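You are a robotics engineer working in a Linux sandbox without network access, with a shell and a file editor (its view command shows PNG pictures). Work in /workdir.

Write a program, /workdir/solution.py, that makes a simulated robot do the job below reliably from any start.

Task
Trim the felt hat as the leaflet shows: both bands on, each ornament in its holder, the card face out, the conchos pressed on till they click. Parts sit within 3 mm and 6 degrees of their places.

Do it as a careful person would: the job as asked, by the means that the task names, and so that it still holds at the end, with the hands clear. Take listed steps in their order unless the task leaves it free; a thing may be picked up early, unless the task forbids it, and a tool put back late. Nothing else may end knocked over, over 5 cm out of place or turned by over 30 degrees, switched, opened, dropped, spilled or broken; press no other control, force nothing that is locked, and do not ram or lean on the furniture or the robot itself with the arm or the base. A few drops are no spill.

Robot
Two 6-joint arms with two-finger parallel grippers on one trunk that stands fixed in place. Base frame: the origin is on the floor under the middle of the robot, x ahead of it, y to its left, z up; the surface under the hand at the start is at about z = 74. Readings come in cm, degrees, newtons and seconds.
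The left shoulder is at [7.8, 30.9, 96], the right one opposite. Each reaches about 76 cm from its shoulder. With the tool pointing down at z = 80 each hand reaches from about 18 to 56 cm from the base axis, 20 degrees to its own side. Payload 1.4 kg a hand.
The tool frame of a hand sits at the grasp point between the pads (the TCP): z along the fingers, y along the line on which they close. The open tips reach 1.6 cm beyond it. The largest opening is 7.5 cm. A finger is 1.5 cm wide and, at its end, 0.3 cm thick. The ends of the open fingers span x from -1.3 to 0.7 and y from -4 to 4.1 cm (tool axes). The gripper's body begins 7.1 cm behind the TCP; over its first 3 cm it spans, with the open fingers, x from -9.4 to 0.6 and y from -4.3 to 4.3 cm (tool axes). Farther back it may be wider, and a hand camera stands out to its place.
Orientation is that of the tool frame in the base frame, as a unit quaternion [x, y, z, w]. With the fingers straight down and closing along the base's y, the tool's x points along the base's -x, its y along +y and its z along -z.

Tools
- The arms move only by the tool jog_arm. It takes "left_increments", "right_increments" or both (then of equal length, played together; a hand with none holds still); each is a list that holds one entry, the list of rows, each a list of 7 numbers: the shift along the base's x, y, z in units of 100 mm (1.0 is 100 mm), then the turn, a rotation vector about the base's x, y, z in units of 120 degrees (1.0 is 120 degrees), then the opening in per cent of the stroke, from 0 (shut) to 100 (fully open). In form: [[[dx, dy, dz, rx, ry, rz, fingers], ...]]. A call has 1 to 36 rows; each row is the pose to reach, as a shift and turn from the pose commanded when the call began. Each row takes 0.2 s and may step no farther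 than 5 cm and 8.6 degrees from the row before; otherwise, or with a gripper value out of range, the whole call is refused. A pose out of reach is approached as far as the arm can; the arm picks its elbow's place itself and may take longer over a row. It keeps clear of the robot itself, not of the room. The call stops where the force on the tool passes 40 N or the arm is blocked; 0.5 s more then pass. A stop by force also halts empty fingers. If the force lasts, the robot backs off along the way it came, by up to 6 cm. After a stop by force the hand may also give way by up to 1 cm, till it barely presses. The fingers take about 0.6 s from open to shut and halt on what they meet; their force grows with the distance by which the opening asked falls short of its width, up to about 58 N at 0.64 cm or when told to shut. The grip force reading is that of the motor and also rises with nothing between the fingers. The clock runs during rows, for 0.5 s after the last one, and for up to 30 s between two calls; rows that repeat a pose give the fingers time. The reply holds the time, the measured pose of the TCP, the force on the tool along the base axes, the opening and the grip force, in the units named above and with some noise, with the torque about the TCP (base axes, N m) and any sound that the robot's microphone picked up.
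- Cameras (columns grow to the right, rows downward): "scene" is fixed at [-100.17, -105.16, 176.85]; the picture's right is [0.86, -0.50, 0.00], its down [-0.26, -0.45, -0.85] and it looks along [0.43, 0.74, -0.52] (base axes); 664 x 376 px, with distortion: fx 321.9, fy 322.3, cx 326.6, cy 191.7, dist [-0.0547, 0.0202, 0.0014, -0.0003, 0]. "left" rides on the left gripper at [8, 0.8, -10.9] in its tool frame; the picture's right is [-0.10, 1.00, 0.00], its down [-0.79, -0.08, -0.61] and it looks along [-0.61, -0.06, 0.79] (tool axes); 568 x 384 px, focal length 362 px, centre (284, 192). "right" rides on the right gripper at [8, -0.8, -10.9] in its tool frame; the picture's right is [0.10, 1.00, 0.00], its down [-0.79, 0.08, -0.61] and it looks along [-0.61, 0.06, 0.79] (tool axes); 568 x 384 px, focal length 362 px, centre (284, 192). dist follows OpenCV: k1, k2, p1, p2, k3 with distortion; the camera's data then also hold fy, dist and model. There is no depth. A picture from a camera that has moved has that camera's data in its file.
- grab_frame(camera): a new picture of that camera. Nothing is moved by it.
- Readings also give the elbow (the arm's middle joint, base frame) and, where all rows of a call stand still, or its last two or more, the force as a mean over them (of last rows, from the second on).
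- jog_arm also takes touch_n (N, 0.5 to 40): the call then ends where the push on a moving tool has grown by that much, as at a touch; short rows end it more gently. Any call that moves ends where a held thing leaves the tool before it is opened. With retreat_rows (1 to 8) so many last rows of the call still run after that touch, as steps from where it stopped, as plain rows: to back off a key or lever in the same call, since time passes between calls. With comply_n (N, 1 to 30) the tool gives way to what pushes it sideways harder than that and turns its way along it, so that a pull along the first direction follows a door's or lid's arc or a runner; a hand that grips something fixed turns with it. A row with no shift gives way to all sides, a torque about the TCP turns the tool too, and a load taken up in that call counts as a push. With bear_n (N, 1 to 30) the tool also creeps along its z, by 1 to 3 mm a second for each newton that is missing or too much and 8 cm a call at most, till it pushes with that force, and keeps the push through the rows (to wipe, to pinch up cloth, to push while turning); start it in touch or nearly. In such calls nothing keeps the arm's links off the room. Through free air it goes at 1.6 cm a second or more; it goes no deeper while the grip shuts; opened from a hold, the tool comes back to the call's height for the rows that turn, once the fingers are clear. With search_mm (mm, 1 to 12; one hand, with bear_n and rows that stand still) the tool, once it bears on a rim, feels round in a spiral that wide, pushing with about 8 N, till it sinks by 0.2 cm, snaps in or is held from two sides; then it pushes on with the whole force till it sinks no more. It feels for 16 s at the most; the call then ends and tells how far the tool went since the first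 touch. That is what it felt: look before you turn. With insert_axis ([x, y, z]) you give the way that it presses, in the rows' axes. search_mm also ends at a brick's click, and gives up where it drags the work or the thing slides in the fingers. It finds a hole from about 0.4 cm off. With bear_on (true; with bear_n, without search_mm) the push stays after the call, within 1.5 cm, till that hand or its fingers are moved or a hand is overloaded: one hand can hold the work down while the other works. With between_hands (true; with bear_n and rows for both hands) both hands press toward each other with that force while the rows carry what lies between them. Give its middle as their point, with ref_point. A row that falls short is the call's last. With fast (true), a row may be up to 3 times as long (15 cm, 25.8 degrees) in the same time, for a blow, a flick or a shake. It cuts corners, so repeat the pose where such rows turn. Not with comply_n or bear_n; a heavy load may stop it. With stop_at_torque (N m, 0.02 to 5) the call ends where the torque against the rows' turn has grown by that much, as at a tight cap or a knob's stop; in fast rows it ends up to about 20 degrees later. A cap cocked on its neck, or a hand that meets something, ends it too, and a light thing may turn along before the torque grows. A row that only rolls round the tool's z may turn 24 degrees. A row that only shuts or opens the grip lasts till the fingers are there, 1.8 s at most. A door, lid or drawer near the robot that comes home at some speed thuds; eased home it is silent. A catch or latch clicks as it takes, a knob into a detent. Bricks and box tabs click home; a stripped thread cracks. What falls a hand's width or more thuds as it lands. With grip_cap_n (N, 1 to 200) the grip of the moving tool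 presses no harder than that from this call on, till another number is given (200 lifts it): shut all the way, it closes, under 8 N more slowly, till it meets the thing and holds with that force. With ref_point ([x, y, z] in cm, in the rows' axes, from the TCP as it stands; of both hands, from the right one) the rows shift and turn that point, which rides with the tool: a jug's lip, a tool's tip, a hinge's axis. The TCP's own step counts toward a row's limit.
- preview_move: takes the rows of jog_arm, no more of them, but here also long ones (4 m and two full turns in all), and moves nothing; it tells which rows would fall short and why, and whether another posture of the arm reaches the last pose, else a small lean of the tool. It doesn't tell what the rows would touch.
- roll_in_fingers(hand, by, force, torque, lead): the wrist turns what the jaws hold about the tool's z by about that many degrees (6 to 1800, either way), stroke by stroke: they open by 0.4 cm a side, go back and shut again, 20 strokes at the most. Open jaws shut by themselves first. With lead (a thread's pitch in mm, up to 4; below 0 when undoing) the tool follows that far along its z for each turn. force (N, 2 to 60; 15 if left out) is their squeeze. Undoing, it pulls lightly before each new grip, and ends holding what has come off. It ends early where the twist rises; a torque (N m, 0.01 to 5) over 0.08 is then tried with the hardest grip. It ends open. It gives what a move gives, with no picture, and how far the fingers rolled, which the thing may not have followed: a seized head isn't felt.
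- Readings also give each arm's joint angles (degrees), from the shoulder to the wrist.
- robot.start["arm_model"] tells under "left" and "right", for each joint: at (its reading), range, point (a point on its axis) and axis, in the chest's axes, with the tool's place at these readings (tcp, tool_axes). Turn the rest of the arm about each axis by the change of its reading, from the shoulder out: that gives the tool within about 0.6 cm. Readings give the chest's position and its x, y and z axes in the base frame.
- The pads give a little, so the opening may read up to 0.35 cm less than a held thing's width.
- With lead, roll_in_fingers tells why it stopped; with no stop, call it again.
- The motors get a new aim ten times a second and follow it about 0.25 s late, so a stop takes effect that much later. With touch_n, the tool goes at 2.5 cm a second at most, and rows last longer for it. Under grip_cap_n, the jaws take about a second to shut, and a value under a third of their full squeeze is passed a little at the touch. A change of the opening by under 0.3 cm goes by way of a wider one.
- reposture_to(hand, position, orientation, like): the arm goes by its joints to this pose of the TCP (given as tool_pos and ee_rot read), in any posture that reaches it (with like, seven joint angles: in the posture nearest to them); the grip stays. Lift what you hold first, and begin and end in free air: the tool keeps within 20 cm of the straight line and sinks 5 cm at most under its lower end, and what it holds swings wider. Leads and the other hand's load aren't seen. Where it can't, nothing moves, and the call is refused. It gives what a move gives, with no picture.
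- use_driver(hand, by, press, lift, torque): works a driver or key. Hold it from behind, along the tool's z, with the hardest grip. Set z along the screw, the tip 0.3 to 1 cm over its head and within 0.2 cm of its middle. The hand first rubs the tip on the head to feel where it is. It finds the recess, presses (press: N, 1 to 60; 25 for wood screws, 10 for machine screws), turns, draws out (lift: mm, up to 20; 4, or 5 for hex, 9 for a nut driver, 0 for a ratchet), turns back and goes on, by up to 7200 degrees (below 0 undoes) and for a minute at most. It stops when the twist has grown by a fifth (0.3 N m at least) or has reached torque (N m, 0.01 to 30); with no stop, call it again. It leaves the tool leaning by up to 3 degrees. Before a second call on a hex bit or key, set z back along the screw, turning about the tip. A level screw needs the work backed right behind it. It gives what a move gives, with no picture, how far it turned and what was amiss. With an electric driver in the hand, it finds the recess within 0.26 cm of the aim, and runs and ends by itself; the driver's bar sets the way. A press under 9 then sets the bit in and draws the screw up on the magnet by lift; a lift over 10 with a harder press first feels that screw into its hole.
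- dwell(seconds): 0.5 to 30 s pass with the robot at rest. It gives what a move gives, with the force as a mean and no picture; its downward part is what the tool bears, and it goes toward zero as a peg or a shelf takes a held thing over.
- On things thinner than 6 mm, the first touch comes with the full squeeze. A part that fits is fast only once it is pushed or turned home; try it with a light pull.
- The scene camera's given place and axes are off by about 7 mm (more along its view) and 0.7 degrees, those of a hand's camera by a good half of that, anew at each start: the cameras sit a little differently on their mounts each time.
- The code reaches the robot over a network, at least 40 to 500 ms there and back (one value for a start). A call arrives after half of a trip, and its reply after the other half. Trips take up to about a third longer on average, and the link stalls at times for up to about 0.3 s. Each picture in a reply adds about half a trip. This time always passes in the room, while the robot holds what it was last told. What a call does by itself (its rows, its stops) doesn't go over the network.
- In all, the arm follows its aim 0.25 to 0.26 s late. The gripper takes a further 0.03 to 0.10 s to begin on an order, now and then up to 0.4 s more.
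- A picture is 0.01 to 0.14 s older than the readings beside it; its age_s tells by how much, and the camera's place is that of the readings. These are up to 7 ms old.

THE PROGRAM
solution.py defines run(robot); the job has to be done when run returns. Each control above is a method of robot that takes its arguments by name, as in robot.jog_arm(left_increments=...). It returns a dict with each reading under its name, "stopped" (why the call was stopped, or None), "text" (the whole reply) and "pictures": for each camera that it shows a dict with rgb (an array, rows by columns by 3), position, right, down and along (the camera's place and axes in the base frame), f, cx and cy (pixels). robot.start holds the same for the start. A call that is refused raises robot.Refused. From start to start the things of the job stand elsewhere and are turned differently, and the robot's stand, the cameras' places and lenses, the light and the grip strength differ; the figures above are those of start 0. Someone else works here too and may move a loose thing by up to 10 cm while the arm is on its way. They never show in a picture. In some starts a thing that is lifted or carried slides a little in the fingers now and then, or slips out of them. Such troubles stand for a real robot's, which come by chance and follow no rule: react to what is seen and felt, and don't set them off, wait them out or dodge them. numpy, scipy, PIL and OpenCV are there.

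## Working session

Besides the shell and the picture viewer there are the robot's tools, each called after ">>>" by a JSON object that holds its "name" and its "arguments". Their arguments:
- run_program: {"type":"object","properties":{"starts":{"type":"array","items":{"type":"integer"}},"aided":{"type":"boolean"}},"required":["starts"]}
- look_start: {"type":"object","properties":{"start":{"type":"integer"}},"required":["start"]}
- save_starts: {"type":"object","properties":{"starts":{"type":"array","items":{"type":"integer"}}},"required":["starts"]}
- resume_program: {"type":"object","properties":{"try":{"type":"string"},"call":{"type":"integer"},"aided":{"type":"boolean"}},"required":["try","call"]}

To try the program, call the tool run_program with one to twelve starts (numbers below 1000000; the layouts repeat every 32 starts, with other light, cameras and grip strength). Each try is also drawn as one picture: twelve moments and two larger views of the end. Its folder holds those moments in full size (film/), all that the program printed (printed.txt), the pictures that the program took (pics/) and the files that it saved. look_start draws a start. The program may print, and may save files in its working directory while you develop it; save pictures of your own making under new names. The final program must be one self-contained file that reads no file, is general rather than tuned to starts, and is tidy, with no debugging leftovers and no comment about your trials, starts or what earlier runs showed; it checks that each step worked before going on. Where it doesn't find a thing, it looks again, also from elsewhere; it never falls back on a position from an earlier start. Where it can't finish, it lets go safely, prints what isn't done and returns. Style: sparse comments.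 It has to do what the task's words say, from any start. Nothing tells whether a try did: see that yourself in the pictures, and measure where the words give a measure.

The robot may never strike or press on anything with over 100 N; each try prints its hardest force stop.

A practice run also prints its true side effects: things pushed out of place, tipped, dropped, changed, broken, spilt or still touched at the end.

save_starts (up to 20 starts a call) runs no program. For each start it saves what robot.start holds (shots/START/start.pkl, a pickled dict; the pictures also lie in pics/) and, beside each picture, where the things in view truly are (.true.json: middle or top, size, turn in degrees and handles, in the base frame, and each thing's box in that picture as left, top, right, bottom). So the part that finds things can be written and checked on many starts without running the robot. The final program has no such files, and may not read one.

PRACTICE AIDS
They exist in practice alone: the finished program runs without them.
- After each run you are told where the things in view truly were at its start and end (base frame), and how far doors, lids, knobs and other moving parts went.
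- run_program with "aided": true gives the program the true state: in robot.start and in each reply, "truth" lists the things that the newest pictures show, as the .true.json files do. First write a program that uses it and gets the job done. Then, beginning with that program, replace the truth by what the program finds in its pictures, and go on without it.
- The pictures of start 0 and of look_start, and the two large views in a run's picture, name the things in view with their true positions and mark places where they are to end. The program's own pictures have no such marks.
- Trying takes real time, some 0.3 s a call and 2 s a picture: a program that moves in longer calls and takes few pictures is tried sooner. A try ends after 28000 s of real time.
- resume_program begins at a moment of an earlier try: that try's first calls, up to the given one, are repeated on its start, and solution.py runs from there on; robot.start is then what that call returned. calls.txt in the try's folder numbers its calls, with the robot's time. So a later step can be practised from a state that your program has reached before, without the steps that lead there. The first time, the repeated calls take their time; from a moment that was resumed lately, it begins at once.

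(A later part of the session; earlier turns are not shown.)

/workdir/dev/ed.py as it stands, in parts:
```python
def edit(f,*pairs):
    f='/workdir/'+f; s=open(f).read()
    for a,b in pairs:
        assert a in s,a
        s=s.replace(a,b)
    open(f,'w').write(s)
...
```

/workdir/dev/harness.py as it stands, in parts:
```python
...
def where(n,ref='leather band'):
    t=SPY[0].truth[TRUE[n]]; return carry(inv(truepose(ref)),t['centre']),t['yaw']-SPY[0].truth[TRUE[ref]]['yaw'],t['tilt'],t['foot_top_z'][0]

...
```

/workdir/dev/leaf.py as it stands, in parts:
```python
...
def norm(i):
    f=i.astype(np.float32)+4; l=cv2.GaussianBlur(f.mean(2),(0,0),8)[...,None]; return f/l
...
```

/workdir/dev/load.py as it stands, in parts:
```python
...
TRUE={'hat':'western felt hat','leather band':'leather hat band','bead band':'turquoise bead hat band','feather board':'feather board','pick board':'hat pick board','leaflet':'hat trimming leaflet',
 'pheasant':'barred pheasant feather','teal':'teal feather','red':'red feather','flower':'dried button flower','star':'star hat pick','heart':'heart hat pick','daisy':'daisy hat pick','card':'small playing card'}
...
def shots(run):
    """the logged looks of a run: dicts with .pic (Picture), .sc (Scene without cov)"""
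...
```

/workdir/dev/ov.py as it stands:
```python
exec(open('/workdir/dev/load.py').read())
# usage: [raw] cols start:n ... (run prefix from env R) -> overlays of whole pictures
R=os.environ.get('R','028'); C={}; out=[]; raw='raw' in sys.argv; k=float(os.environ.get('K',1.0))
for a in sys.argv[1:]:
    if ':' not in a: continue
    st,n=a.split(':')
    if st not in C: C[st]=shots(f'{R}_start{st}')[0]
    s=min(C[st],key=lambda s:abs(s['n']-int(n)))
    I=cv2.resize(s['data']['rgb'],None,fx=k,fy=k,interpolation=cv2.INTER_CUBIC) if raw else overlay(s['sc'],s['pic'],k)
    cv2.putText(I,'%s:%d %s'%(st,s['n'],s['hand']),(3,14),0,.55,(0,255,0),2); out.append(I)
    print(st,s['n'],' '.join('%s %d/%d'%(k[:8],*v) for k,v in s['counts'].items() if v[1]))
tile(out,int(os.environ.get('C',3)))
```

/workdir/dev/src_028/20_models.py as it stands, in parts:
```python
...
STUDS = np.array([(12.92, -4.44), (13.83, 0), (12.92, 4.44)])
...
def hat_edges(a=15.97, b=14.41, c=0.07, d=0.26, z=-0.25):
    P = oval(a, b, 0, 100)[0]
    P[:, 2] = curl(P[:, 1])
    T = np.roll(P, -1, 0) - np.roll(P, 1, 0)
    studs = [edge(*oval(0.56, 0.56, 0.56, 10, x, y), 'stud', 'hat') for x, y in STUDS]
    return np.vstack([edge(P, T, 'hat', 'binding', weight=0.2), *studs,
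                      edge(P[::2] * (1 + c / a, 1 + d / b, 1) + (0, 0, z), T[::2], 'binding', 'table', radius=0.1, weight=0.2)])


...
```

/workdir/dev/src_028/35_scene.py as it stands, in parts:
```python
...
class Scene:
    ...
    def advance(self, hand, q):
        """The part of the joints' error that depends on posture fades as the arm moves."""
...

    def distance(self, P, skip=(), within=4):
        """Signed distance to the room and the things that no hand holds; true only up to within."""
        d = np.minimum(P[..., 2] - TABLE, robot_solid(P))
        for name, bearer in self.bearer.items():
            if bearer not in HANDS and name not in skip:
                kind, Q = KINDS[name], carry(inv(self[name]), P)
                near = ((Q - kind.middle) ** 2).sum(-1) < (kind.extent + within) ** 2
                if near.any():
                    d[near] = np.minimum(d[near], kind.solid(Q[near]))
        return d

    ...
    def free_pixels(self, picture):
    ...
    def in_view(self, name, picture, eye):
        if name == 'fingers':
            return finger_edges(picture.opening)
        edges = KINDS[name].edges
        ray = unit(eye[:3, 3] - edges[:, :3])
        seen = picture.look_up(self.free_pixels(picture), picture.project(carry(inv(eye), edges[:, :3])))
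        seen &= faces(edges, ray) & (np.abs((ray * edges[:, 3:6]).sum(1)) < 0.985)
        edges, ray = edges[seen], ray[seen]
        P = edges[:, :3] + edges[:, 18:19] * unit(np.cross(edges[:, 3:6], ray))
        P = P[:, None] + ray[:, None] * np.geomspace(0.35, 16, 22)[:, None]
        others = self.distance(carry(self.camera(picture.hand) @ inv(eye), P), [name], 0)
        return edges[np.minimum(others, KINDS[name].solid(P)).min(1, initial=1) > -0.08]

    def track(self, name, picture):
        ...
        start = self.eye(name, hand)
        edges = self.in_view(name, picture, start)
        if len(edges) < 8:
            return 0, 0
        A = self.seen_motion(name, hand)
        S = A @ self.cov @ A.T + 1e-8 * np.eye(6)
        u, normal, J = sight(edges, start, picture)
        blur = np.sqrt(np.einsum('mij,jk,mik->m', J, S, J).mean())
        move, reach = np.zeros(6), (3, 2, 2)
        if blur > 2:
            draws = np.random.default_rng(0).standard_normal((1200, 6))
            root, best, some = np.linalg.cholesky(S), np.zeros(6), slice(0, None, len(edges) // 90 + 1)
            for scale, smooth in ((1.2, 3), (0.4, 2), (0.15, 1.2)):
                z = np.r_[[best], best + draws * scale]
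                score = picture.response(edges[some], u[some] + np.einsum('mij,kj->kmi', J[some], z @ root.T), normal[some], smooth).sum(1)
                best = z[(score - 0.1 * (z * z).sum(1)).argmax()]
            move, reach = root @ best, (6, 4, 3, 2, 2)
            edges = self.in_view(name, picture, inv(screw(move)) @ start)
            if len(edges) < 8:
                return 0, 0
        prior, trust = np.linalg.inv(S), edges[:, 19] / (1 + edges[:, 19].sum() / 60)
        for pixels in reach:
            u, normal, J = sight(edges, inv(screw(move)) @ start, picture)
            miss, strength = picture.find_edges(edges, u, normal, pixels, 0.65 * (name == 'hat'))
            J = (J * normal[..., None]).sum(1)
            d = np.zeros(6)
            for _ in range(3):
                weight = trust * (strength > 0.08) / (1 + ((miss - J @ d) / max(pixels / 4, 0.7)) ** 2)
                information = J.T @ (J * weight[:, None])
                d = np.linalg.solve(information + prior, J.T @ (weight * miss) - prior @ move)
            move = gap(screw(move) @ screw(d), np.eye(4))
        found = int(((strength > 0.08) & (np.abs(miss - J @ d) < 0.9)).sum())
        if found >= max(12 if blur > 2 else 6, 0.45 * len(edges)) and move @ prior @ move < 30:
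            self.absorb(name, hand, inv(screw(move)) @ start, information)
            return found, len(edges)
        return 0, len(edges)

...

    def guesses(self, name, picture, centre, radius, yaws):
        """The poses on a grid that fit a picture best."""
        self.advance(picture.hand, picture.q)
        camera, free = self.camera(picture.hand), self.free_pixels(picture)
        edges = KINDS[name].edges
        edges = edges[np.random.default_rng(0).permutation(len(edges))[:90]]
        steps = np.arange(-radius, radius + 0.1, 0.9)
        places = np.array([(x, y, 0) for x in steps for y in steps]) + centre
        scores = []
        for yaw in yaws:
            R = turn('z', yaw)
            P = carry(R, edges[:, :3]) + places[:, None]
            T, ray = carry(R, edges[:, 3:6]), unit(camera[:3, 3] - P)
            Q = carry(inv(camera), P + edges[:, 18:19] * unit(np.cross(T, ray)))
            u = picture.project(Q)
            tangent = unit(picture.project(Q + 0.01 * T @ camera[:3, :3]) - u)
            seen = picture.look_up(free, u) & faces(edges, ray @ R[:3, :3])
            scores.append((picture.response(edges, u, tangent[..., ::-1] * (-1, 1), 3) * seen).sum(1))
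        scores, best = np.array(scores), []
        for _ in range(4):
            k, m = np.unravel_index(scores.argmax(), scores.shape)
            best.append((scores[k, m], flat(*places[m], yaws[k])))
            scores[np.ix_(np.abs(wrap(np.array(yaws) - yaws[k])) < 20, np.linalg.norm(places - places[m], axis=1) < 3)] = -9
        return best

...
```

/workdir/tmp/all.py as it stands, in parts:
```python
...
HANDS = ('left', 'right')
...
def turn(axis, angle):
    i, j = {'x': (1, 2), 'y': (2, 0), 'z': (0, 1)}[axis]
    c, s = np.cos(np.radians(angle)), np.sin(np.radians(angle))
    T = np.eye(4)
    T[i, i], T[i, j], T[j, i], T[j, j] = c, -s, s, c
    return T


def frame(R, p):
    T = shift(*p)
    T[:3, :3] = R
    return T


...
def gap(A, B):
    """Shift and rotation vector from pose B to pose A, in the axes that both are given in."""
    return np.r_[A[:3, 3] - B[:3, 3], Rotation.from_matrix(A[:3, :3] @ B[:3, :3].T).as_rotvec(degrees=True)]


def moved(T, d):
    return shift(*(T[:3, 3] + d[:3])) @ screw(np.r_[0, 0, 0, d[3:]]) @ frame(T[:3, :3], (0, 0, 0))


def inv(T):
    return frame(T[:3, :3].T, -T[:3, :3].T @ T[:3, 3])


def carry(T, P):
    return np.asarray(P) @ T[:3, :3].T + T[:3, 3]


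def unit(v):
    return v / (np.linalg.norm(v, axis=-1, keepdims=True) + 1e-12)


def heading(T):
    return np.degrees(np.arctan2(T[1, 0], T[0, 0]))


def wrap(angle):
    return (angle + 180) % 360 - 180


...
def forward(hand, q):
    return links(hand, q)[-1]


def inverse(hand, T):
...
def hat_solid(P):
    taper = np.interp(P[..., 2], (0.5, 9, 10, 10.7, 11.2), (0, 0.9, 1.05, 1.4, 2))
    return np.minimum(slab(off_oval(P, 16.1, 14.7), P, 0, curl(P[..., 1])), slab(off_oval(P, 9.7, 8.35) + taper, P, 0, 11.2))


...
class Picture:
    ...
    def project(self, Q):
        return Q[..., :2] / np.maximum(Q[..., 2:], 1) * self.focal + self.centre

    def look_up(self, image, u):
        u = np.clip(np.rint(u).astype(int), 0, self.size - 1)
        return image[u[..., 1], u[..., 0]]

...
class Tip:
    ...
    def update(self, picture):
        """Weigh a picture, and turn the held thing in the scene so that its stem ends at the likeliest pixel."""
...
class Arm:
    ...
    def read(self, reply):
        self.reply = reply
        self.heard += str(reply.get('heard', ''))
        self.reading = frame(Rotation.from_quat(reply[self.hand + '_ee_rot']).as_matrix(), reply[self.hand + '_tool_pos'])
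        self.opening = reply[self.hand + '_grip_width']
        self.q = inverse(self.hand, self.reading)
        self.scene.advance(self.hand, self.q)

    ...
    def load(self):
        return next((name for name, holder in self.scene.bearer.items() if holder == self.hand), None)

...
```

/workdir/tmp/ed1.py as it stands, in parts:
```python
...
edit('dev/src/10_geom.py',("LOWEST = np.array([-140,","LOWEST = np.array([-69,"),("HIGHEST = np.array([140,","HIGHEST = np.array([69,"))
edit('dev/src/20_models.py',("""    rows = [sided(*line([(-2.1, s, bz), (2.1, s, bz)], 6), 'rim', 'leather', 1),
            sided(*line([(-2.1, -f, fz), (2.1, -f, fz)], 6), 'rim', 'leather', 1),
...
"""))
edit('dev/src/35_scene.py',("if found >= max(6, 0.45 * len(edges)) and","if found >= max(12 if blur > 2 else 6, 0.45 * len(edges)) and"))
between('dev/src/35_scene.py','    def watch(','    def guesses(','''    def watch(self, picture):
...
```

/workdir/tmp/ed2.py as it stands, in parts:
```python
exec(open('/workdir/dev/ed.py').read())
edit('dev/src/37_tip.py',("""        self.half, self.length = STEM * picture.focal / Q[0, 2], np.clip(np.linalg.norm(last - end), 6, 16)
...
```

View /workdir/runs/028_start2/film.png

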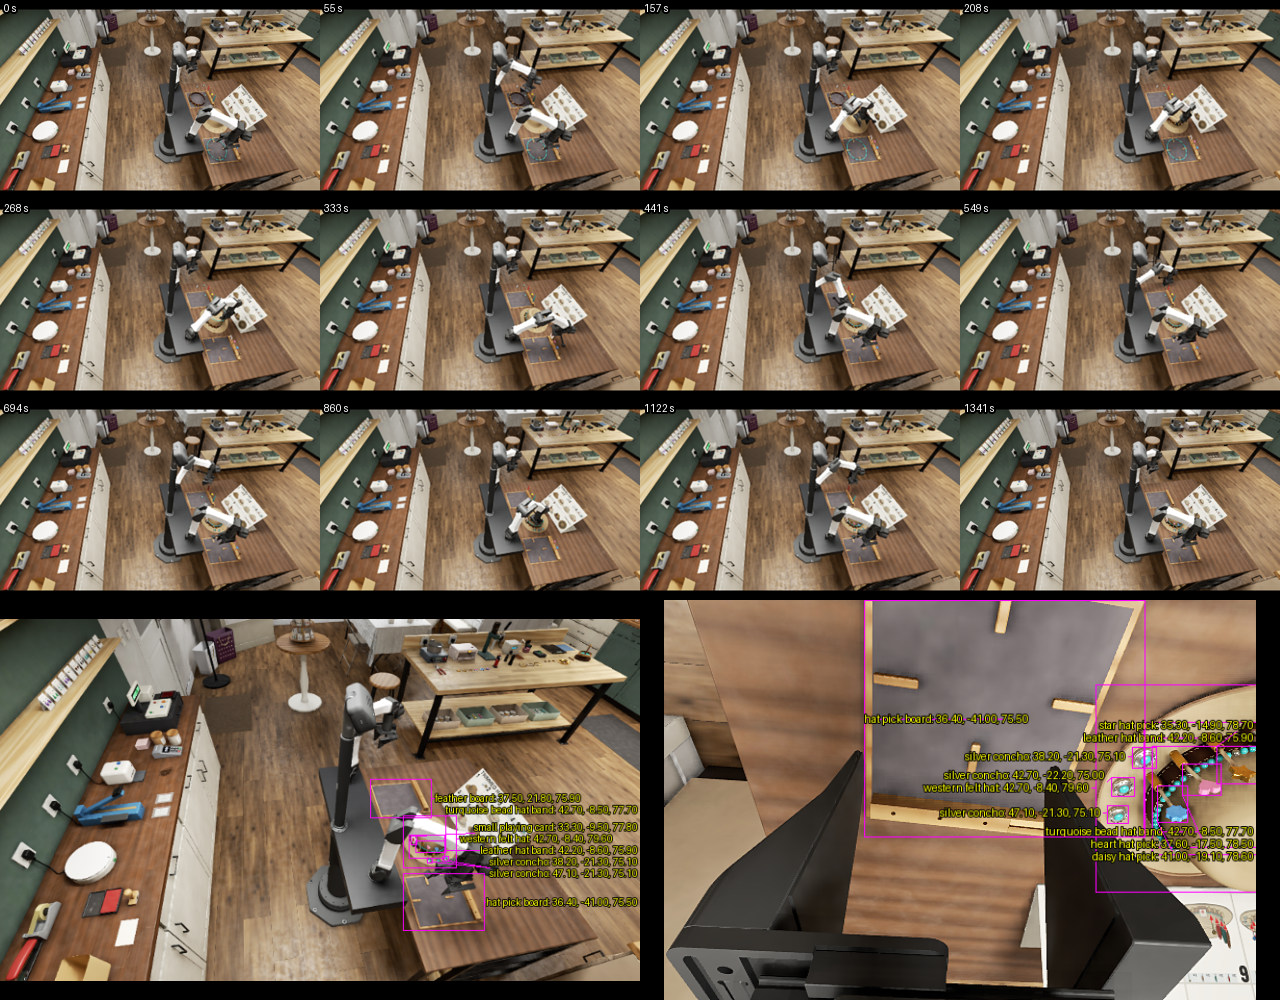

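```bash
cd /workdir; cut -c1-200 runs/028_start32/trace.txt | sed -n 7,45p; echo; cut -c1-200 runs/028_start53/trace.txt | sed -n 5,24p; R=028 K=1 C=3 timeout 300 python3 dev/ov.py 30:48 52:34 46:29 53:60 2:27 32:27
```

```text
[25 118s] DONE survey
[27 153s] studs [-0.48 -0.22  0.09] feather 31/33 hat 67/96
[33 173s] stroke right (6.10 4.80 0.10) 89.39 -5.75 ((40.40 -20.70 79.60) 44.00 0 (74.00 85.20))
[39 187s] found hat [ 40.19 -21.08  74.  ] 38.54 | ((40.30 -20.70 79.60) 44.00 0 (74.00 85.20))
[41 200s] studs [-0.42 -0.2   0.07] hat 46/77
[47 223s] stroke right (7.00 1.10 4.10) 42.47 -52.70 ((43.20 -18.40 79.60) -41.00 0 (74.00 85.20))
[53 237s] found hat [ 43.01 -18.84  74.  ] -41.98 | ((43.20 -18.40 79.60) -41.00 0 (74.00 85.20))
[55 245s] studs [ 0.13 -0.21 -0.35] hat 66/123
[62 271s] stroke left (-8.30 2.80 4.80) -42.35 -90.00 ((42.70 -17.80 79.60) -62.00 0 (74.00 85.20))
[68 290s] found hat [ 42.58 -18.44  74.  ] -62.67 | ((42.70 -17.80 79.60) -62.00 0 (74.00 85.20))
[70 299s] studs [ 0.12 -0.25 -0.36] pick bo 12/12 hat 51/92
[75 319s] stroke left (-8.80 4.50 5.50) -62.41 -90.00 ((42.70 -17.70 79.60) -67.00 0 (74.00 85.20))
[81 336s] found hat [ 42.5  -18.25  74.  ] -67.74 | ((42.70 -17.70 79.60) -67.00 0 (74.00 85.20))
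[83 345s] studs [ 0.11 -0.28 -0.46] pick bo 16/16 hat 48/87
[88 365s] stroke left (-9.10 4.70 5.20) -67.48 -90.00 ((42.60 -17.60 79.60) -68.00 0 (74.00 85.20))
[94 382s] found hat [ 42.46 -18.16  74.  ] -68.94 | ((42.60 -17.60 79.60) -68.00 0 (74.00 85.20))
[96 390s] studs [ 0.12 -0.21 -0.45] pick bo 15/15 hat 41/85
[101 410s] stroke left (-8.20 6.10 5.70) -68.68 -90.00 ((42.60 -17.60 79.60) -69.00 0 (74.00 85.20))
[107 427s] found hat [ 42.44 -18.15  74.  ] -70.08 | ((42.60 -17.60 79.60) -69.00 0 (74.00 85.20))
[109 436s] studs [ 0.13 -0.23 -0.47] pick bo 16/16 hat 52/87
[114 456s] stroke left (-6.40 4.00 5.50) -69.83 -90.00 ((42.60 -17.60 79.60) -69.00 0 (74.00 85.20))
[121 475s] found hat [ 42.4  -18.13  74.  ] -70.18 | ((42.60 -17.50 79.60) -69.00 0 (74.00 85.20))
[123 485s] studs [ 0.13 -0.29 -0.43] pick bo 16/16 hat 54/84
[128 504s] stroke left (-8.80 5.70 4.90) -69.90 -90.00 ((42.60 -17.50 79.60) -69.00 0 (74.00 85.20))
[135 524s] found hat [ 42.42 -18.12  74.  ] -70.74 | ((42.60 -17.50 79.60) -69.00 0 (74.00 85.20))
[137 533s] studs [ 0.07 -0.23 -0.42] pick bo 16/16 hat 0/85
[142 555s] stroke left (-8.30 6.40 5.60) -70.78 -90.00 ((42.60 -17.50 79.60) -69.00 0 (74.00 85.20))
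[148 574s] found hat [ 42.37 -18.08  74.  ] -70.65 | ((42.60 -17.50 79.60) -69.00 0 (74.00 85.20))
[150 583s] studs [ 0.11 -0.22 -0.48] pick bo 16/16 hat 51/84
[155 603s] stroke left (-8.90 7.10 5.80) -70.48 -90.00 ((42.60 -17.50 79.60) -69.00 0 (74.00 85.20))
[161 621s] found hat [ 42.41 -18.18  74.  ] -70.71 | ((42.60 -17.50 79.60) -69.00 0 (74.00 85.20))
[163 629s] studs [ 0.11 -0.25 -0.47] pick bo 16/16 hat 54/85
[163 629s] FAILED hat the hat does not turn | ((42.60 -17.50 79.60) -69.00 0 (74.00 85.20))
[166 634s] studs [ 0.12 -0.23 -0.49] pick bo 16/16 hat 51/83
[171 654s] stroke left (-8.80 3.40 4.70) -70.28 -90.00 ((42.80 -17.70 79.60) -77.00 0 (74.00 85.20))
[177 671s] found hat [ 42.57 -18.33  74.  ] -78.48 | ((42.80 -17.70 79.60) -77.00 0 (74.00 85.20))
[179 680s] studs [ 0.12 -0.22 -0.54] pick bo 17/17 hat 54/87
[184 698s] stroke left (-10.00 4.40 5.30) -78.26 -90.00 ((42.90 -17.80 79.60) -80.00 0 (74.00 85.20))
[190 715s] found hat [ 42.62 -18.37  74.  ] -81.28 | ((42.90 -17.80 79.60) -80.00 0 (74.00 85.20))

[26 125s] found hat [45.32 -7.62 74.  ] 179.17 | ((45.40 -8.40 79.60) 178.00 0 (74.00 85.20))
[26 125s] leaflet ([77.18 -5.05 74.  ] -92.63)
[26 125s] DONE survey
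[29 158s] studs [-0.27 -0.21 -0.37] feather 13/13 leather 54/56 hat 49/87
[35 181s] stroke right (-12.60 -3.00 5.60) 179.17 -90.00 ((39.00 -9.80 79.60) -83.00 0 (74.00 85.20))
[41 193s] found hat [38.95 -9.01 74.  ] -81.97 | ((39.00 -9.80 79.60) -83.00 0 (74.00 85.20))
[43 200s] studs [ 0.21 -0.18 -0.27] pick bo 48/53 hat 50/88
[50 222s] stroke left (-11.40 3.20 6.60) -81.57 -90.00 ((39.10 -7.80 79.60) -110.00 0 (74.00 85.20))
[56 239s] found hat [39.2  -6.87 74.  ] -99.18 | ((39.10 -7.80 79.60) -110.00 0 (74.00 85.20))
[58 246s] studs [0. 0. 0.] pick bo 22/22 hat 0/90
[62 258s] studs [-0.   -0.    0.01] feather 27/27 leather 18/39 hat 0/84
[62 258s] FAILED hat the studs are not to be found | ((39.10 -7.80 79.60) -110.00 0 (74.00 85.20))
[66 271s] studs [0. 0. 0.] pick bo 22/23 hat 0/89
[69 282s] studs [ 0. -0. -0.] feather 27/27 leather 20/36 hat 40/85
[69 282s] FAILED hat the studs are not to be found | ((39.10 -7.80 79.60) -110.00 0 (74.00 85.20))
[73 294s] studs [-0.   -0.   -0.02] pick bo 23/23 hat 0/89
[76 305s] studs [ 0.   -0.    0.01] feather 27/27 leather 18/36 hat 40/85
[76 305s] FAILED hat the studs are not to be found | ((39.10 -7.80 79.60) -110.00 0 (74.00 85.20))
[80 316s] studs [ 0.05 -0.12 -0.23] pick bo 21/23 hat 52/88
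[86 338s] stroke left (4.60 -0.40 1.10) -107.86 -90.00 ((39.00 -8.00 79.60) -106.00 0 (74.00 85.20))
30 48 feather  20/22 red 0/29 pheasant 12/26 flower 0/24 teal 0/34 hat 0/18 leaflet 15/23
52 34 hat 0/24
46 28 pick boa 28/28 bead ban 25/30 hat 0/90
53 58 pick boa 22/22 bead ban 0/12 hat 0/90
2 27 pick boa 23/23 bead ban 26/30 hat 48/89
32 27 feather  31/33 teal 44/55 hat 67/96
```

View /workdir/tmp/a.png

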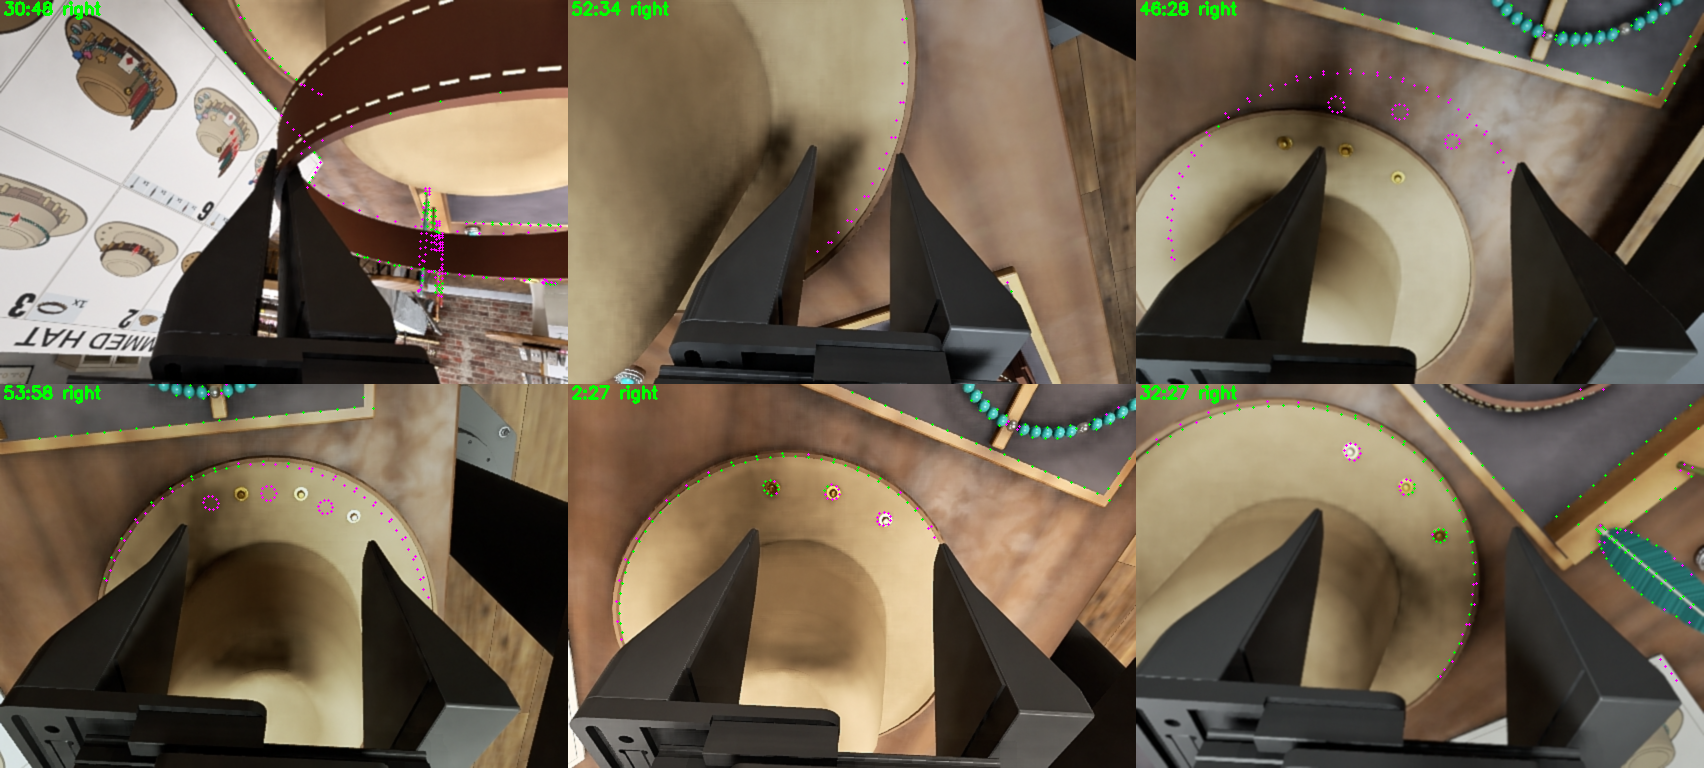

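```bash
cd /workdir; export OMP_NUM_THREADS=1; cat > tmp/e.py <<'E'
exec(open('/workdir/dev/ed.py').read())
edit('dev/src/20_models.py',("x, y), 'stud', 'hat') for x, y in STUDS]","x, y), 'ground', 'ground') for x, y in STUDS]"))
edit('dev/src/35_scene.py',
('''    def distance(self, P, skip=(), within=4):
        """Signed distance to the room and the things that no hand holds; true only up to within."""''',
'''    def distance(self, P, skip=(), within=4, held=False):
        """Signed distance to the room and the things, with or without those in the hands; true only up to within."""'''),
("            if bearer not in HANDS and name not in skip:","            if (held or bearer not in HANDS) and name not in skip:"),
("P), [name], 0)\n        return edges[","P), [name], 0, True)\n        return edges["),
('''        move, reach = np.zeros(6), (3, 2, 2)
''','''        move, reach = np.zeros(6), (6, 4, 3) if name == 'hat' else (3, 2, 2)
'''),
("            move, reach = root @ best, (6, 4, 3, 2, 2)\n","            move, reach = root @ best, (6, 4, *reach[-3 + (name == 'hat'):])\n"),
('''        prior, trust = np.linalg.inv(S), edges[:, 19] / (1 + edges[:, 19].sum() / 60)
''','''        prior, trust, slop = np.linalg.inv(S), edges[:, 19] / (1 + edges[:, 19].sum() / 60), edges[:, 19] ** -0.5
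'''),
("/ max(pixels / 4, 0.7)) ** 2)","/ np.maximum(pixels / 4, 0.7 * slop)) ** 2)"),
("(np.abs(miss - J @ d) < 0.9)).sum())","(np.abs(miss - J @ d) < 0.9 * slop)).sum())"),
('''    def guesses(self, name''','''    def stud_marks(self, picture):
        """For each turn of the hat by whole degrees: how clearly a picture shows spots at all three studs."""
        self.advance(picture.hand, picture.q)
        eye, P = self.eye('hat', picture.hand), np.stack([*np.meshgrid(*[np.arange(-160, 161) / 10] * 2), np.full((321, 321), 0.55)], 2)
        u = picture.project(carry(inv(eye), P))
        plan = picture.look_up(picture.rgb, u).astype(np.uint8)
        odd = np.linalg.norm(np.log((plan + 20.0) / (cv2.medianBlur(plan, 23) + 20.0)), axis=2)
        odd[~picture.look_up(self.free_pixels(picture), u)] = 0
        spots = cv2.dilate(cv2.GaussianBlur(odd, (0, 0), 3.5) - 1.5 * cv2.GaussianBlur(odd, (0, 0), 9), np.ones((7, 7)))
        studs = np.array([carry(turn('z', yaw), np.c_[STUDS, [0.55] * 3]) for yaw in range(360)])
        x, y = np.moveaxis(np.rint(10 * studs[..., :2] + 160).astype(int), 2, 0)
        hidden = hat_solid(studs[:, :, None] + unit(eye[:3, 3] - studs)[:, :, None] * np.arange(2, 16)[:, None]).min(2) < 0
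        return cv2.blur(np.where(hidden, 0, spots[y, x]).min(1)[:, None], (1, 3)).ravel()

    def guesses(self, name'''))
E
python3 tmp/e.py; cat > tmp/t3.py <<'E'
exec(open('/workdir/dev/load.py').read())
for run in sorted(glob.glob('/workdir/runs/028_*')):
    S,L=shots(os.path.basename(run)); out=[]; tr={}
    for s in S:
        tr.update(s['tr'])
        sc=s['sc']
        if 'hat' not in sc or sc.bearer.get('leather band') or s['counts'].get('hat',(0,0))[1]<50: continue
        sc.cov=sc.cov.astype(float)
        m=sc.stud_marks(s['pic']); k=m.argmax(); err=wrap(heading(sc['hat'])+k-tr[TRUE['hat']]['yaw'])
        other=m[np.abs(wrap(np.arange(360)-k))>8].max()
        out.append('%d:%.3f/%.3f(%.0f)'%(s['n'],m[k],other,err))
    print(run[-8:],*out[:14])
E
timeout 550 python3 tmp/t3.py
```

```text
8_start2 27:0.226/-0.000(1)
8_start3 28:0.240/-0.000(-2)
_start30 27:0.148/-0.000(-1)
_start32 27:0.127/-0.000(-1) 30:0.257/-0.000(-1) 37:0.000/0.000(-79) 39:-0.000/-0.000(-27) 41:0.123/0.000(-2) 51:-0.000/-0.000(1) 53:0.384/0.000(-1) 55:0.151/-0.000(-1) 66:-0.000/-0.000(37) 68:-0.000/-0.000(76) 70:0.162/0.010(-1) 79:0.000/0.000(134) 81:0.077/-0.000(1) 83:0.174/-0.000(-0)
_start38 28:0.152/-0.000(-3)
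_start41 27:0.180/0.000(-0)
_start44 27:0.238/-0.000(-1) 31:0.000/0.000(0)
_start46 28:0.000/0.000(148) 31:0.042/0.030(128) 35:0.001/-0.000(-41) 38:0.036/0.029(146) 42:0.000/-0.000(-41) 45:0.045/0.023(128) 49:-0.000/-0.000(147) 52:0.027/0.021(130)
_start49 28:0.138/0.000(-1)
_start52 28:0.415/-0.000(0) 38:0.000/0.000(0) 40:0.000/-0.000(-3) 42:0.426/0.000(0) 52:0.000/0.000(0) 54:0.000/0.000(-3) 56:0.452/0.000(0) 66:0.000/0.000(-14) 68:0.000/0.000(16) 70:0.454/0.000(0) 80:0.000/0.000(-13) 82:0.000/0.000(0)
_start53 29:0.157/0.000(1) 39:0.000/0.000(-82) 41:0.000/0.000(-16) 43:0.226/0.000(0) 54:0.000/0.000(119) 56:0.000/0.000(165) 58:0.180/0.000(2) 62:-0.000/-0.000(-21) 66:0.184/-0.000(2) 69:-0.000/-0.000(-23) 73:0.209/-0.000(-1) 76:-0.000/-0.000(64) 80:0.195/-0.000(1) 90:-0.000/-0.000(101)
_start57 28:0.193/-0.000(-1) 33:0.000/0.000(-1) 37:0.000/0.000(-104)
```

```bash
cd /workdir; export OMP_NUM_THREADS=1; cat > tmp/t4.py <<'E'
exec(open('/workdir/dev/load.py').read())
D={h:[] for h in HANDS}
def jac(h,q):
    T=forward(h,q); return np.array([gap(forward(h,q+0.01*e),T)/0.01 for e in np.eye(6)]).T
for run in ('028_start32','028_start53','028_start38','028_start2'):
    L=pickle.load(open(f'runs/{run}/log.pkl','rb'))['log']; sent={}
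    r0=L[0]['r']
    for e in L:
        if e['name']!='jog_arm': continue
        for h in HANDS:
            k=h+'_increments'; r=e['r']; T=frame(Rotation.from_quat(r[h+'_ee_rot']).as_matrix(),r[h+'_tool_pos'])
            if k not in e['kw']:
                sent.setdefault(h,T); continue
            d=np.array(e['kw'][k][0][-1][:6])*(10,10,10,120,120,120)
            if h not in sent: sent[h]=T; first=True; continue
            sent[h]=moved(sent[h],d); q=inverse(h,T); qc=inverse(h,sent[h])
            J=jac(h,q); tau=J[:3].T@np.array(r[h+'_wrist_force'])/100*57.3+J[3:].T@np.array(r[h+'_wrist_torque'])
            D[h].append(np.r_[qc-q,tau,int(run[9:]),e['n']])
for h in HANDS:
    A=np.array(D[h])
    for st in np.unique(A[:,12]):
        B=A[A[:,12]==st]
        if len(B)<8: continue
        out=[]
        for j in range(6):
            p=np.polyfit(-B[:,6+j],B[:,j],1); out.append('%.2f(%.2f,r%.2f)'%(p[0],p[1],np.std(B[:,j]-np.polyval(p,-B[:,6+j]))))
        print(h,st,len(B),*out)
A=np.array(D['left']); print(A[(A[:,12]==32)&(A[:,13]<115)&(np.abs(A[:,:6]).max(1)>2.5)])
E
timeout 550 python3 tmp/t4.py
```

```text
left 2.0 197 0.18(0.35,r0.23) 0.28(0.81,r1.22) 0.43(-0.68,r0.92) -0.19(-0.34,r0.92) 0.47(0.12,r0.51) 1.05(-0.97,r0.56)
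left 32.0 350 0.37(0.50,r0.30) 0.13(0.95,r1.49) 0.45(-0.68,r1.66) -0.13(-0.28,r1.15) 3.21(0.07,r0.71) 0.68(-1.01,r0.55)
left 38.0 43 0.43(-0.03,r0.21) 0.26(-0.05,r0.94) 0.44(-0.07,r0.35) 0.01(-0.05,r0.56) 1.66(0.07,r0.55) 2.20(0.01,r0.43)
left 53.0 45 0.28(0.11,r0.19) -0.02(0.22,r1.13) 0.44(0.04,r0.60) 0.23(0.10,r0.85) 2.07(-0.02,r0.50) 1.44(0.05,r0.55)
right 2.0 248 0.21(-0.04,r0.18) 0.66(0.15,r1.00) 0.36(0.03,r0.43) 0.09(-0.35,r0.64) 0.97(0.08,r0.47) 1.60(0.09,r0.47)
right 32.0 398 0.44(-0.12,r0.25) 0.51(0.25,r1.07) 0.39(-0.02,r0.58) 0.15(-0.15,r0.87) 1.60(-0.00,r0.63) 2.05(0.07,r0.49)
right 38.0 383 0.43(-0.43,r0.32) 0.79(1.30,r0.74) 0.51(-0.83,r0.42) 0.96(-0.69,r1.38) 0.89(-0.04,r0.60) 2.24(0.04,r0.57)
right 53.0 43 0.70(-0.46,r0.30) -0.20(0.86,r1.00) 0.55(-0.86,r0.69) 0.29(-0.18,r1.02) 1.25(0.10,r0.81) 2.26(0.04,r0.70)
[[  1.54   3.44  -2.1   -1.04   3.33  -2.21  -1.76  -0.56   1.49   2.12  -0.66  -0.1   32.    61.  ]
 [  1.53   3.4   -2.01  -1.08   3.33  -1.98  -1.87  -0.54   1.49   2.1   -0.73  -0.04  32.    62.  ]
 [  0.28   2.72  -3.38   2.03  -0.26  -0.46  -0.21   0.73   2.04   1.76   0.06  -0.35  32.    72.  ]
 [  1.57   3.4   -1.87  -1.15   3.67  -2.11  -1.59  -0.54   1.82   2.49  -0.64  -0.16  32.    75.  ]
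 [  0.16   2.47  -3.01   1.67  -0.03  -0.25   0.08   1.5    2.98   2.42   0.23  -0.45  32.    85.  ]
 [  0.47   2.65  -1.79   0.65   0.7   -0.71   0.21  -1.78  -0.84   0.1   -0.11  -0.01  32.    87.  ]
 [  1.15   3.32  -1.48  -1.56   3.51  -2.05  -1.58  -0.34   1.99   2.57  -0.53  -0.14  32.    88.  ]
 [  0.51  -0.58  -3.05   1.64   0.8   -0.92   0.04   0.62   0.39   0.04   0.01  -0.01  32.    89.  ]
 [  0.33   2.38  -2.88   1.69  -0.25  -0.42  -0.06   0.68   1.75   1.55   0.12  -0.34  32.    98.  ]
 [  0.93   3.45  -1.93  -0.96   3.09  -2.08  -0.83  -0.55   1.94   2.62  -0.33  -0.21  32.   101.  ]
 [  0.91   3.4   -2.04  -0.55   2.96  -2.15  -0.9   -0.9    1.24   2.06  -0.35  -0.13  32.   114.  ]]
```

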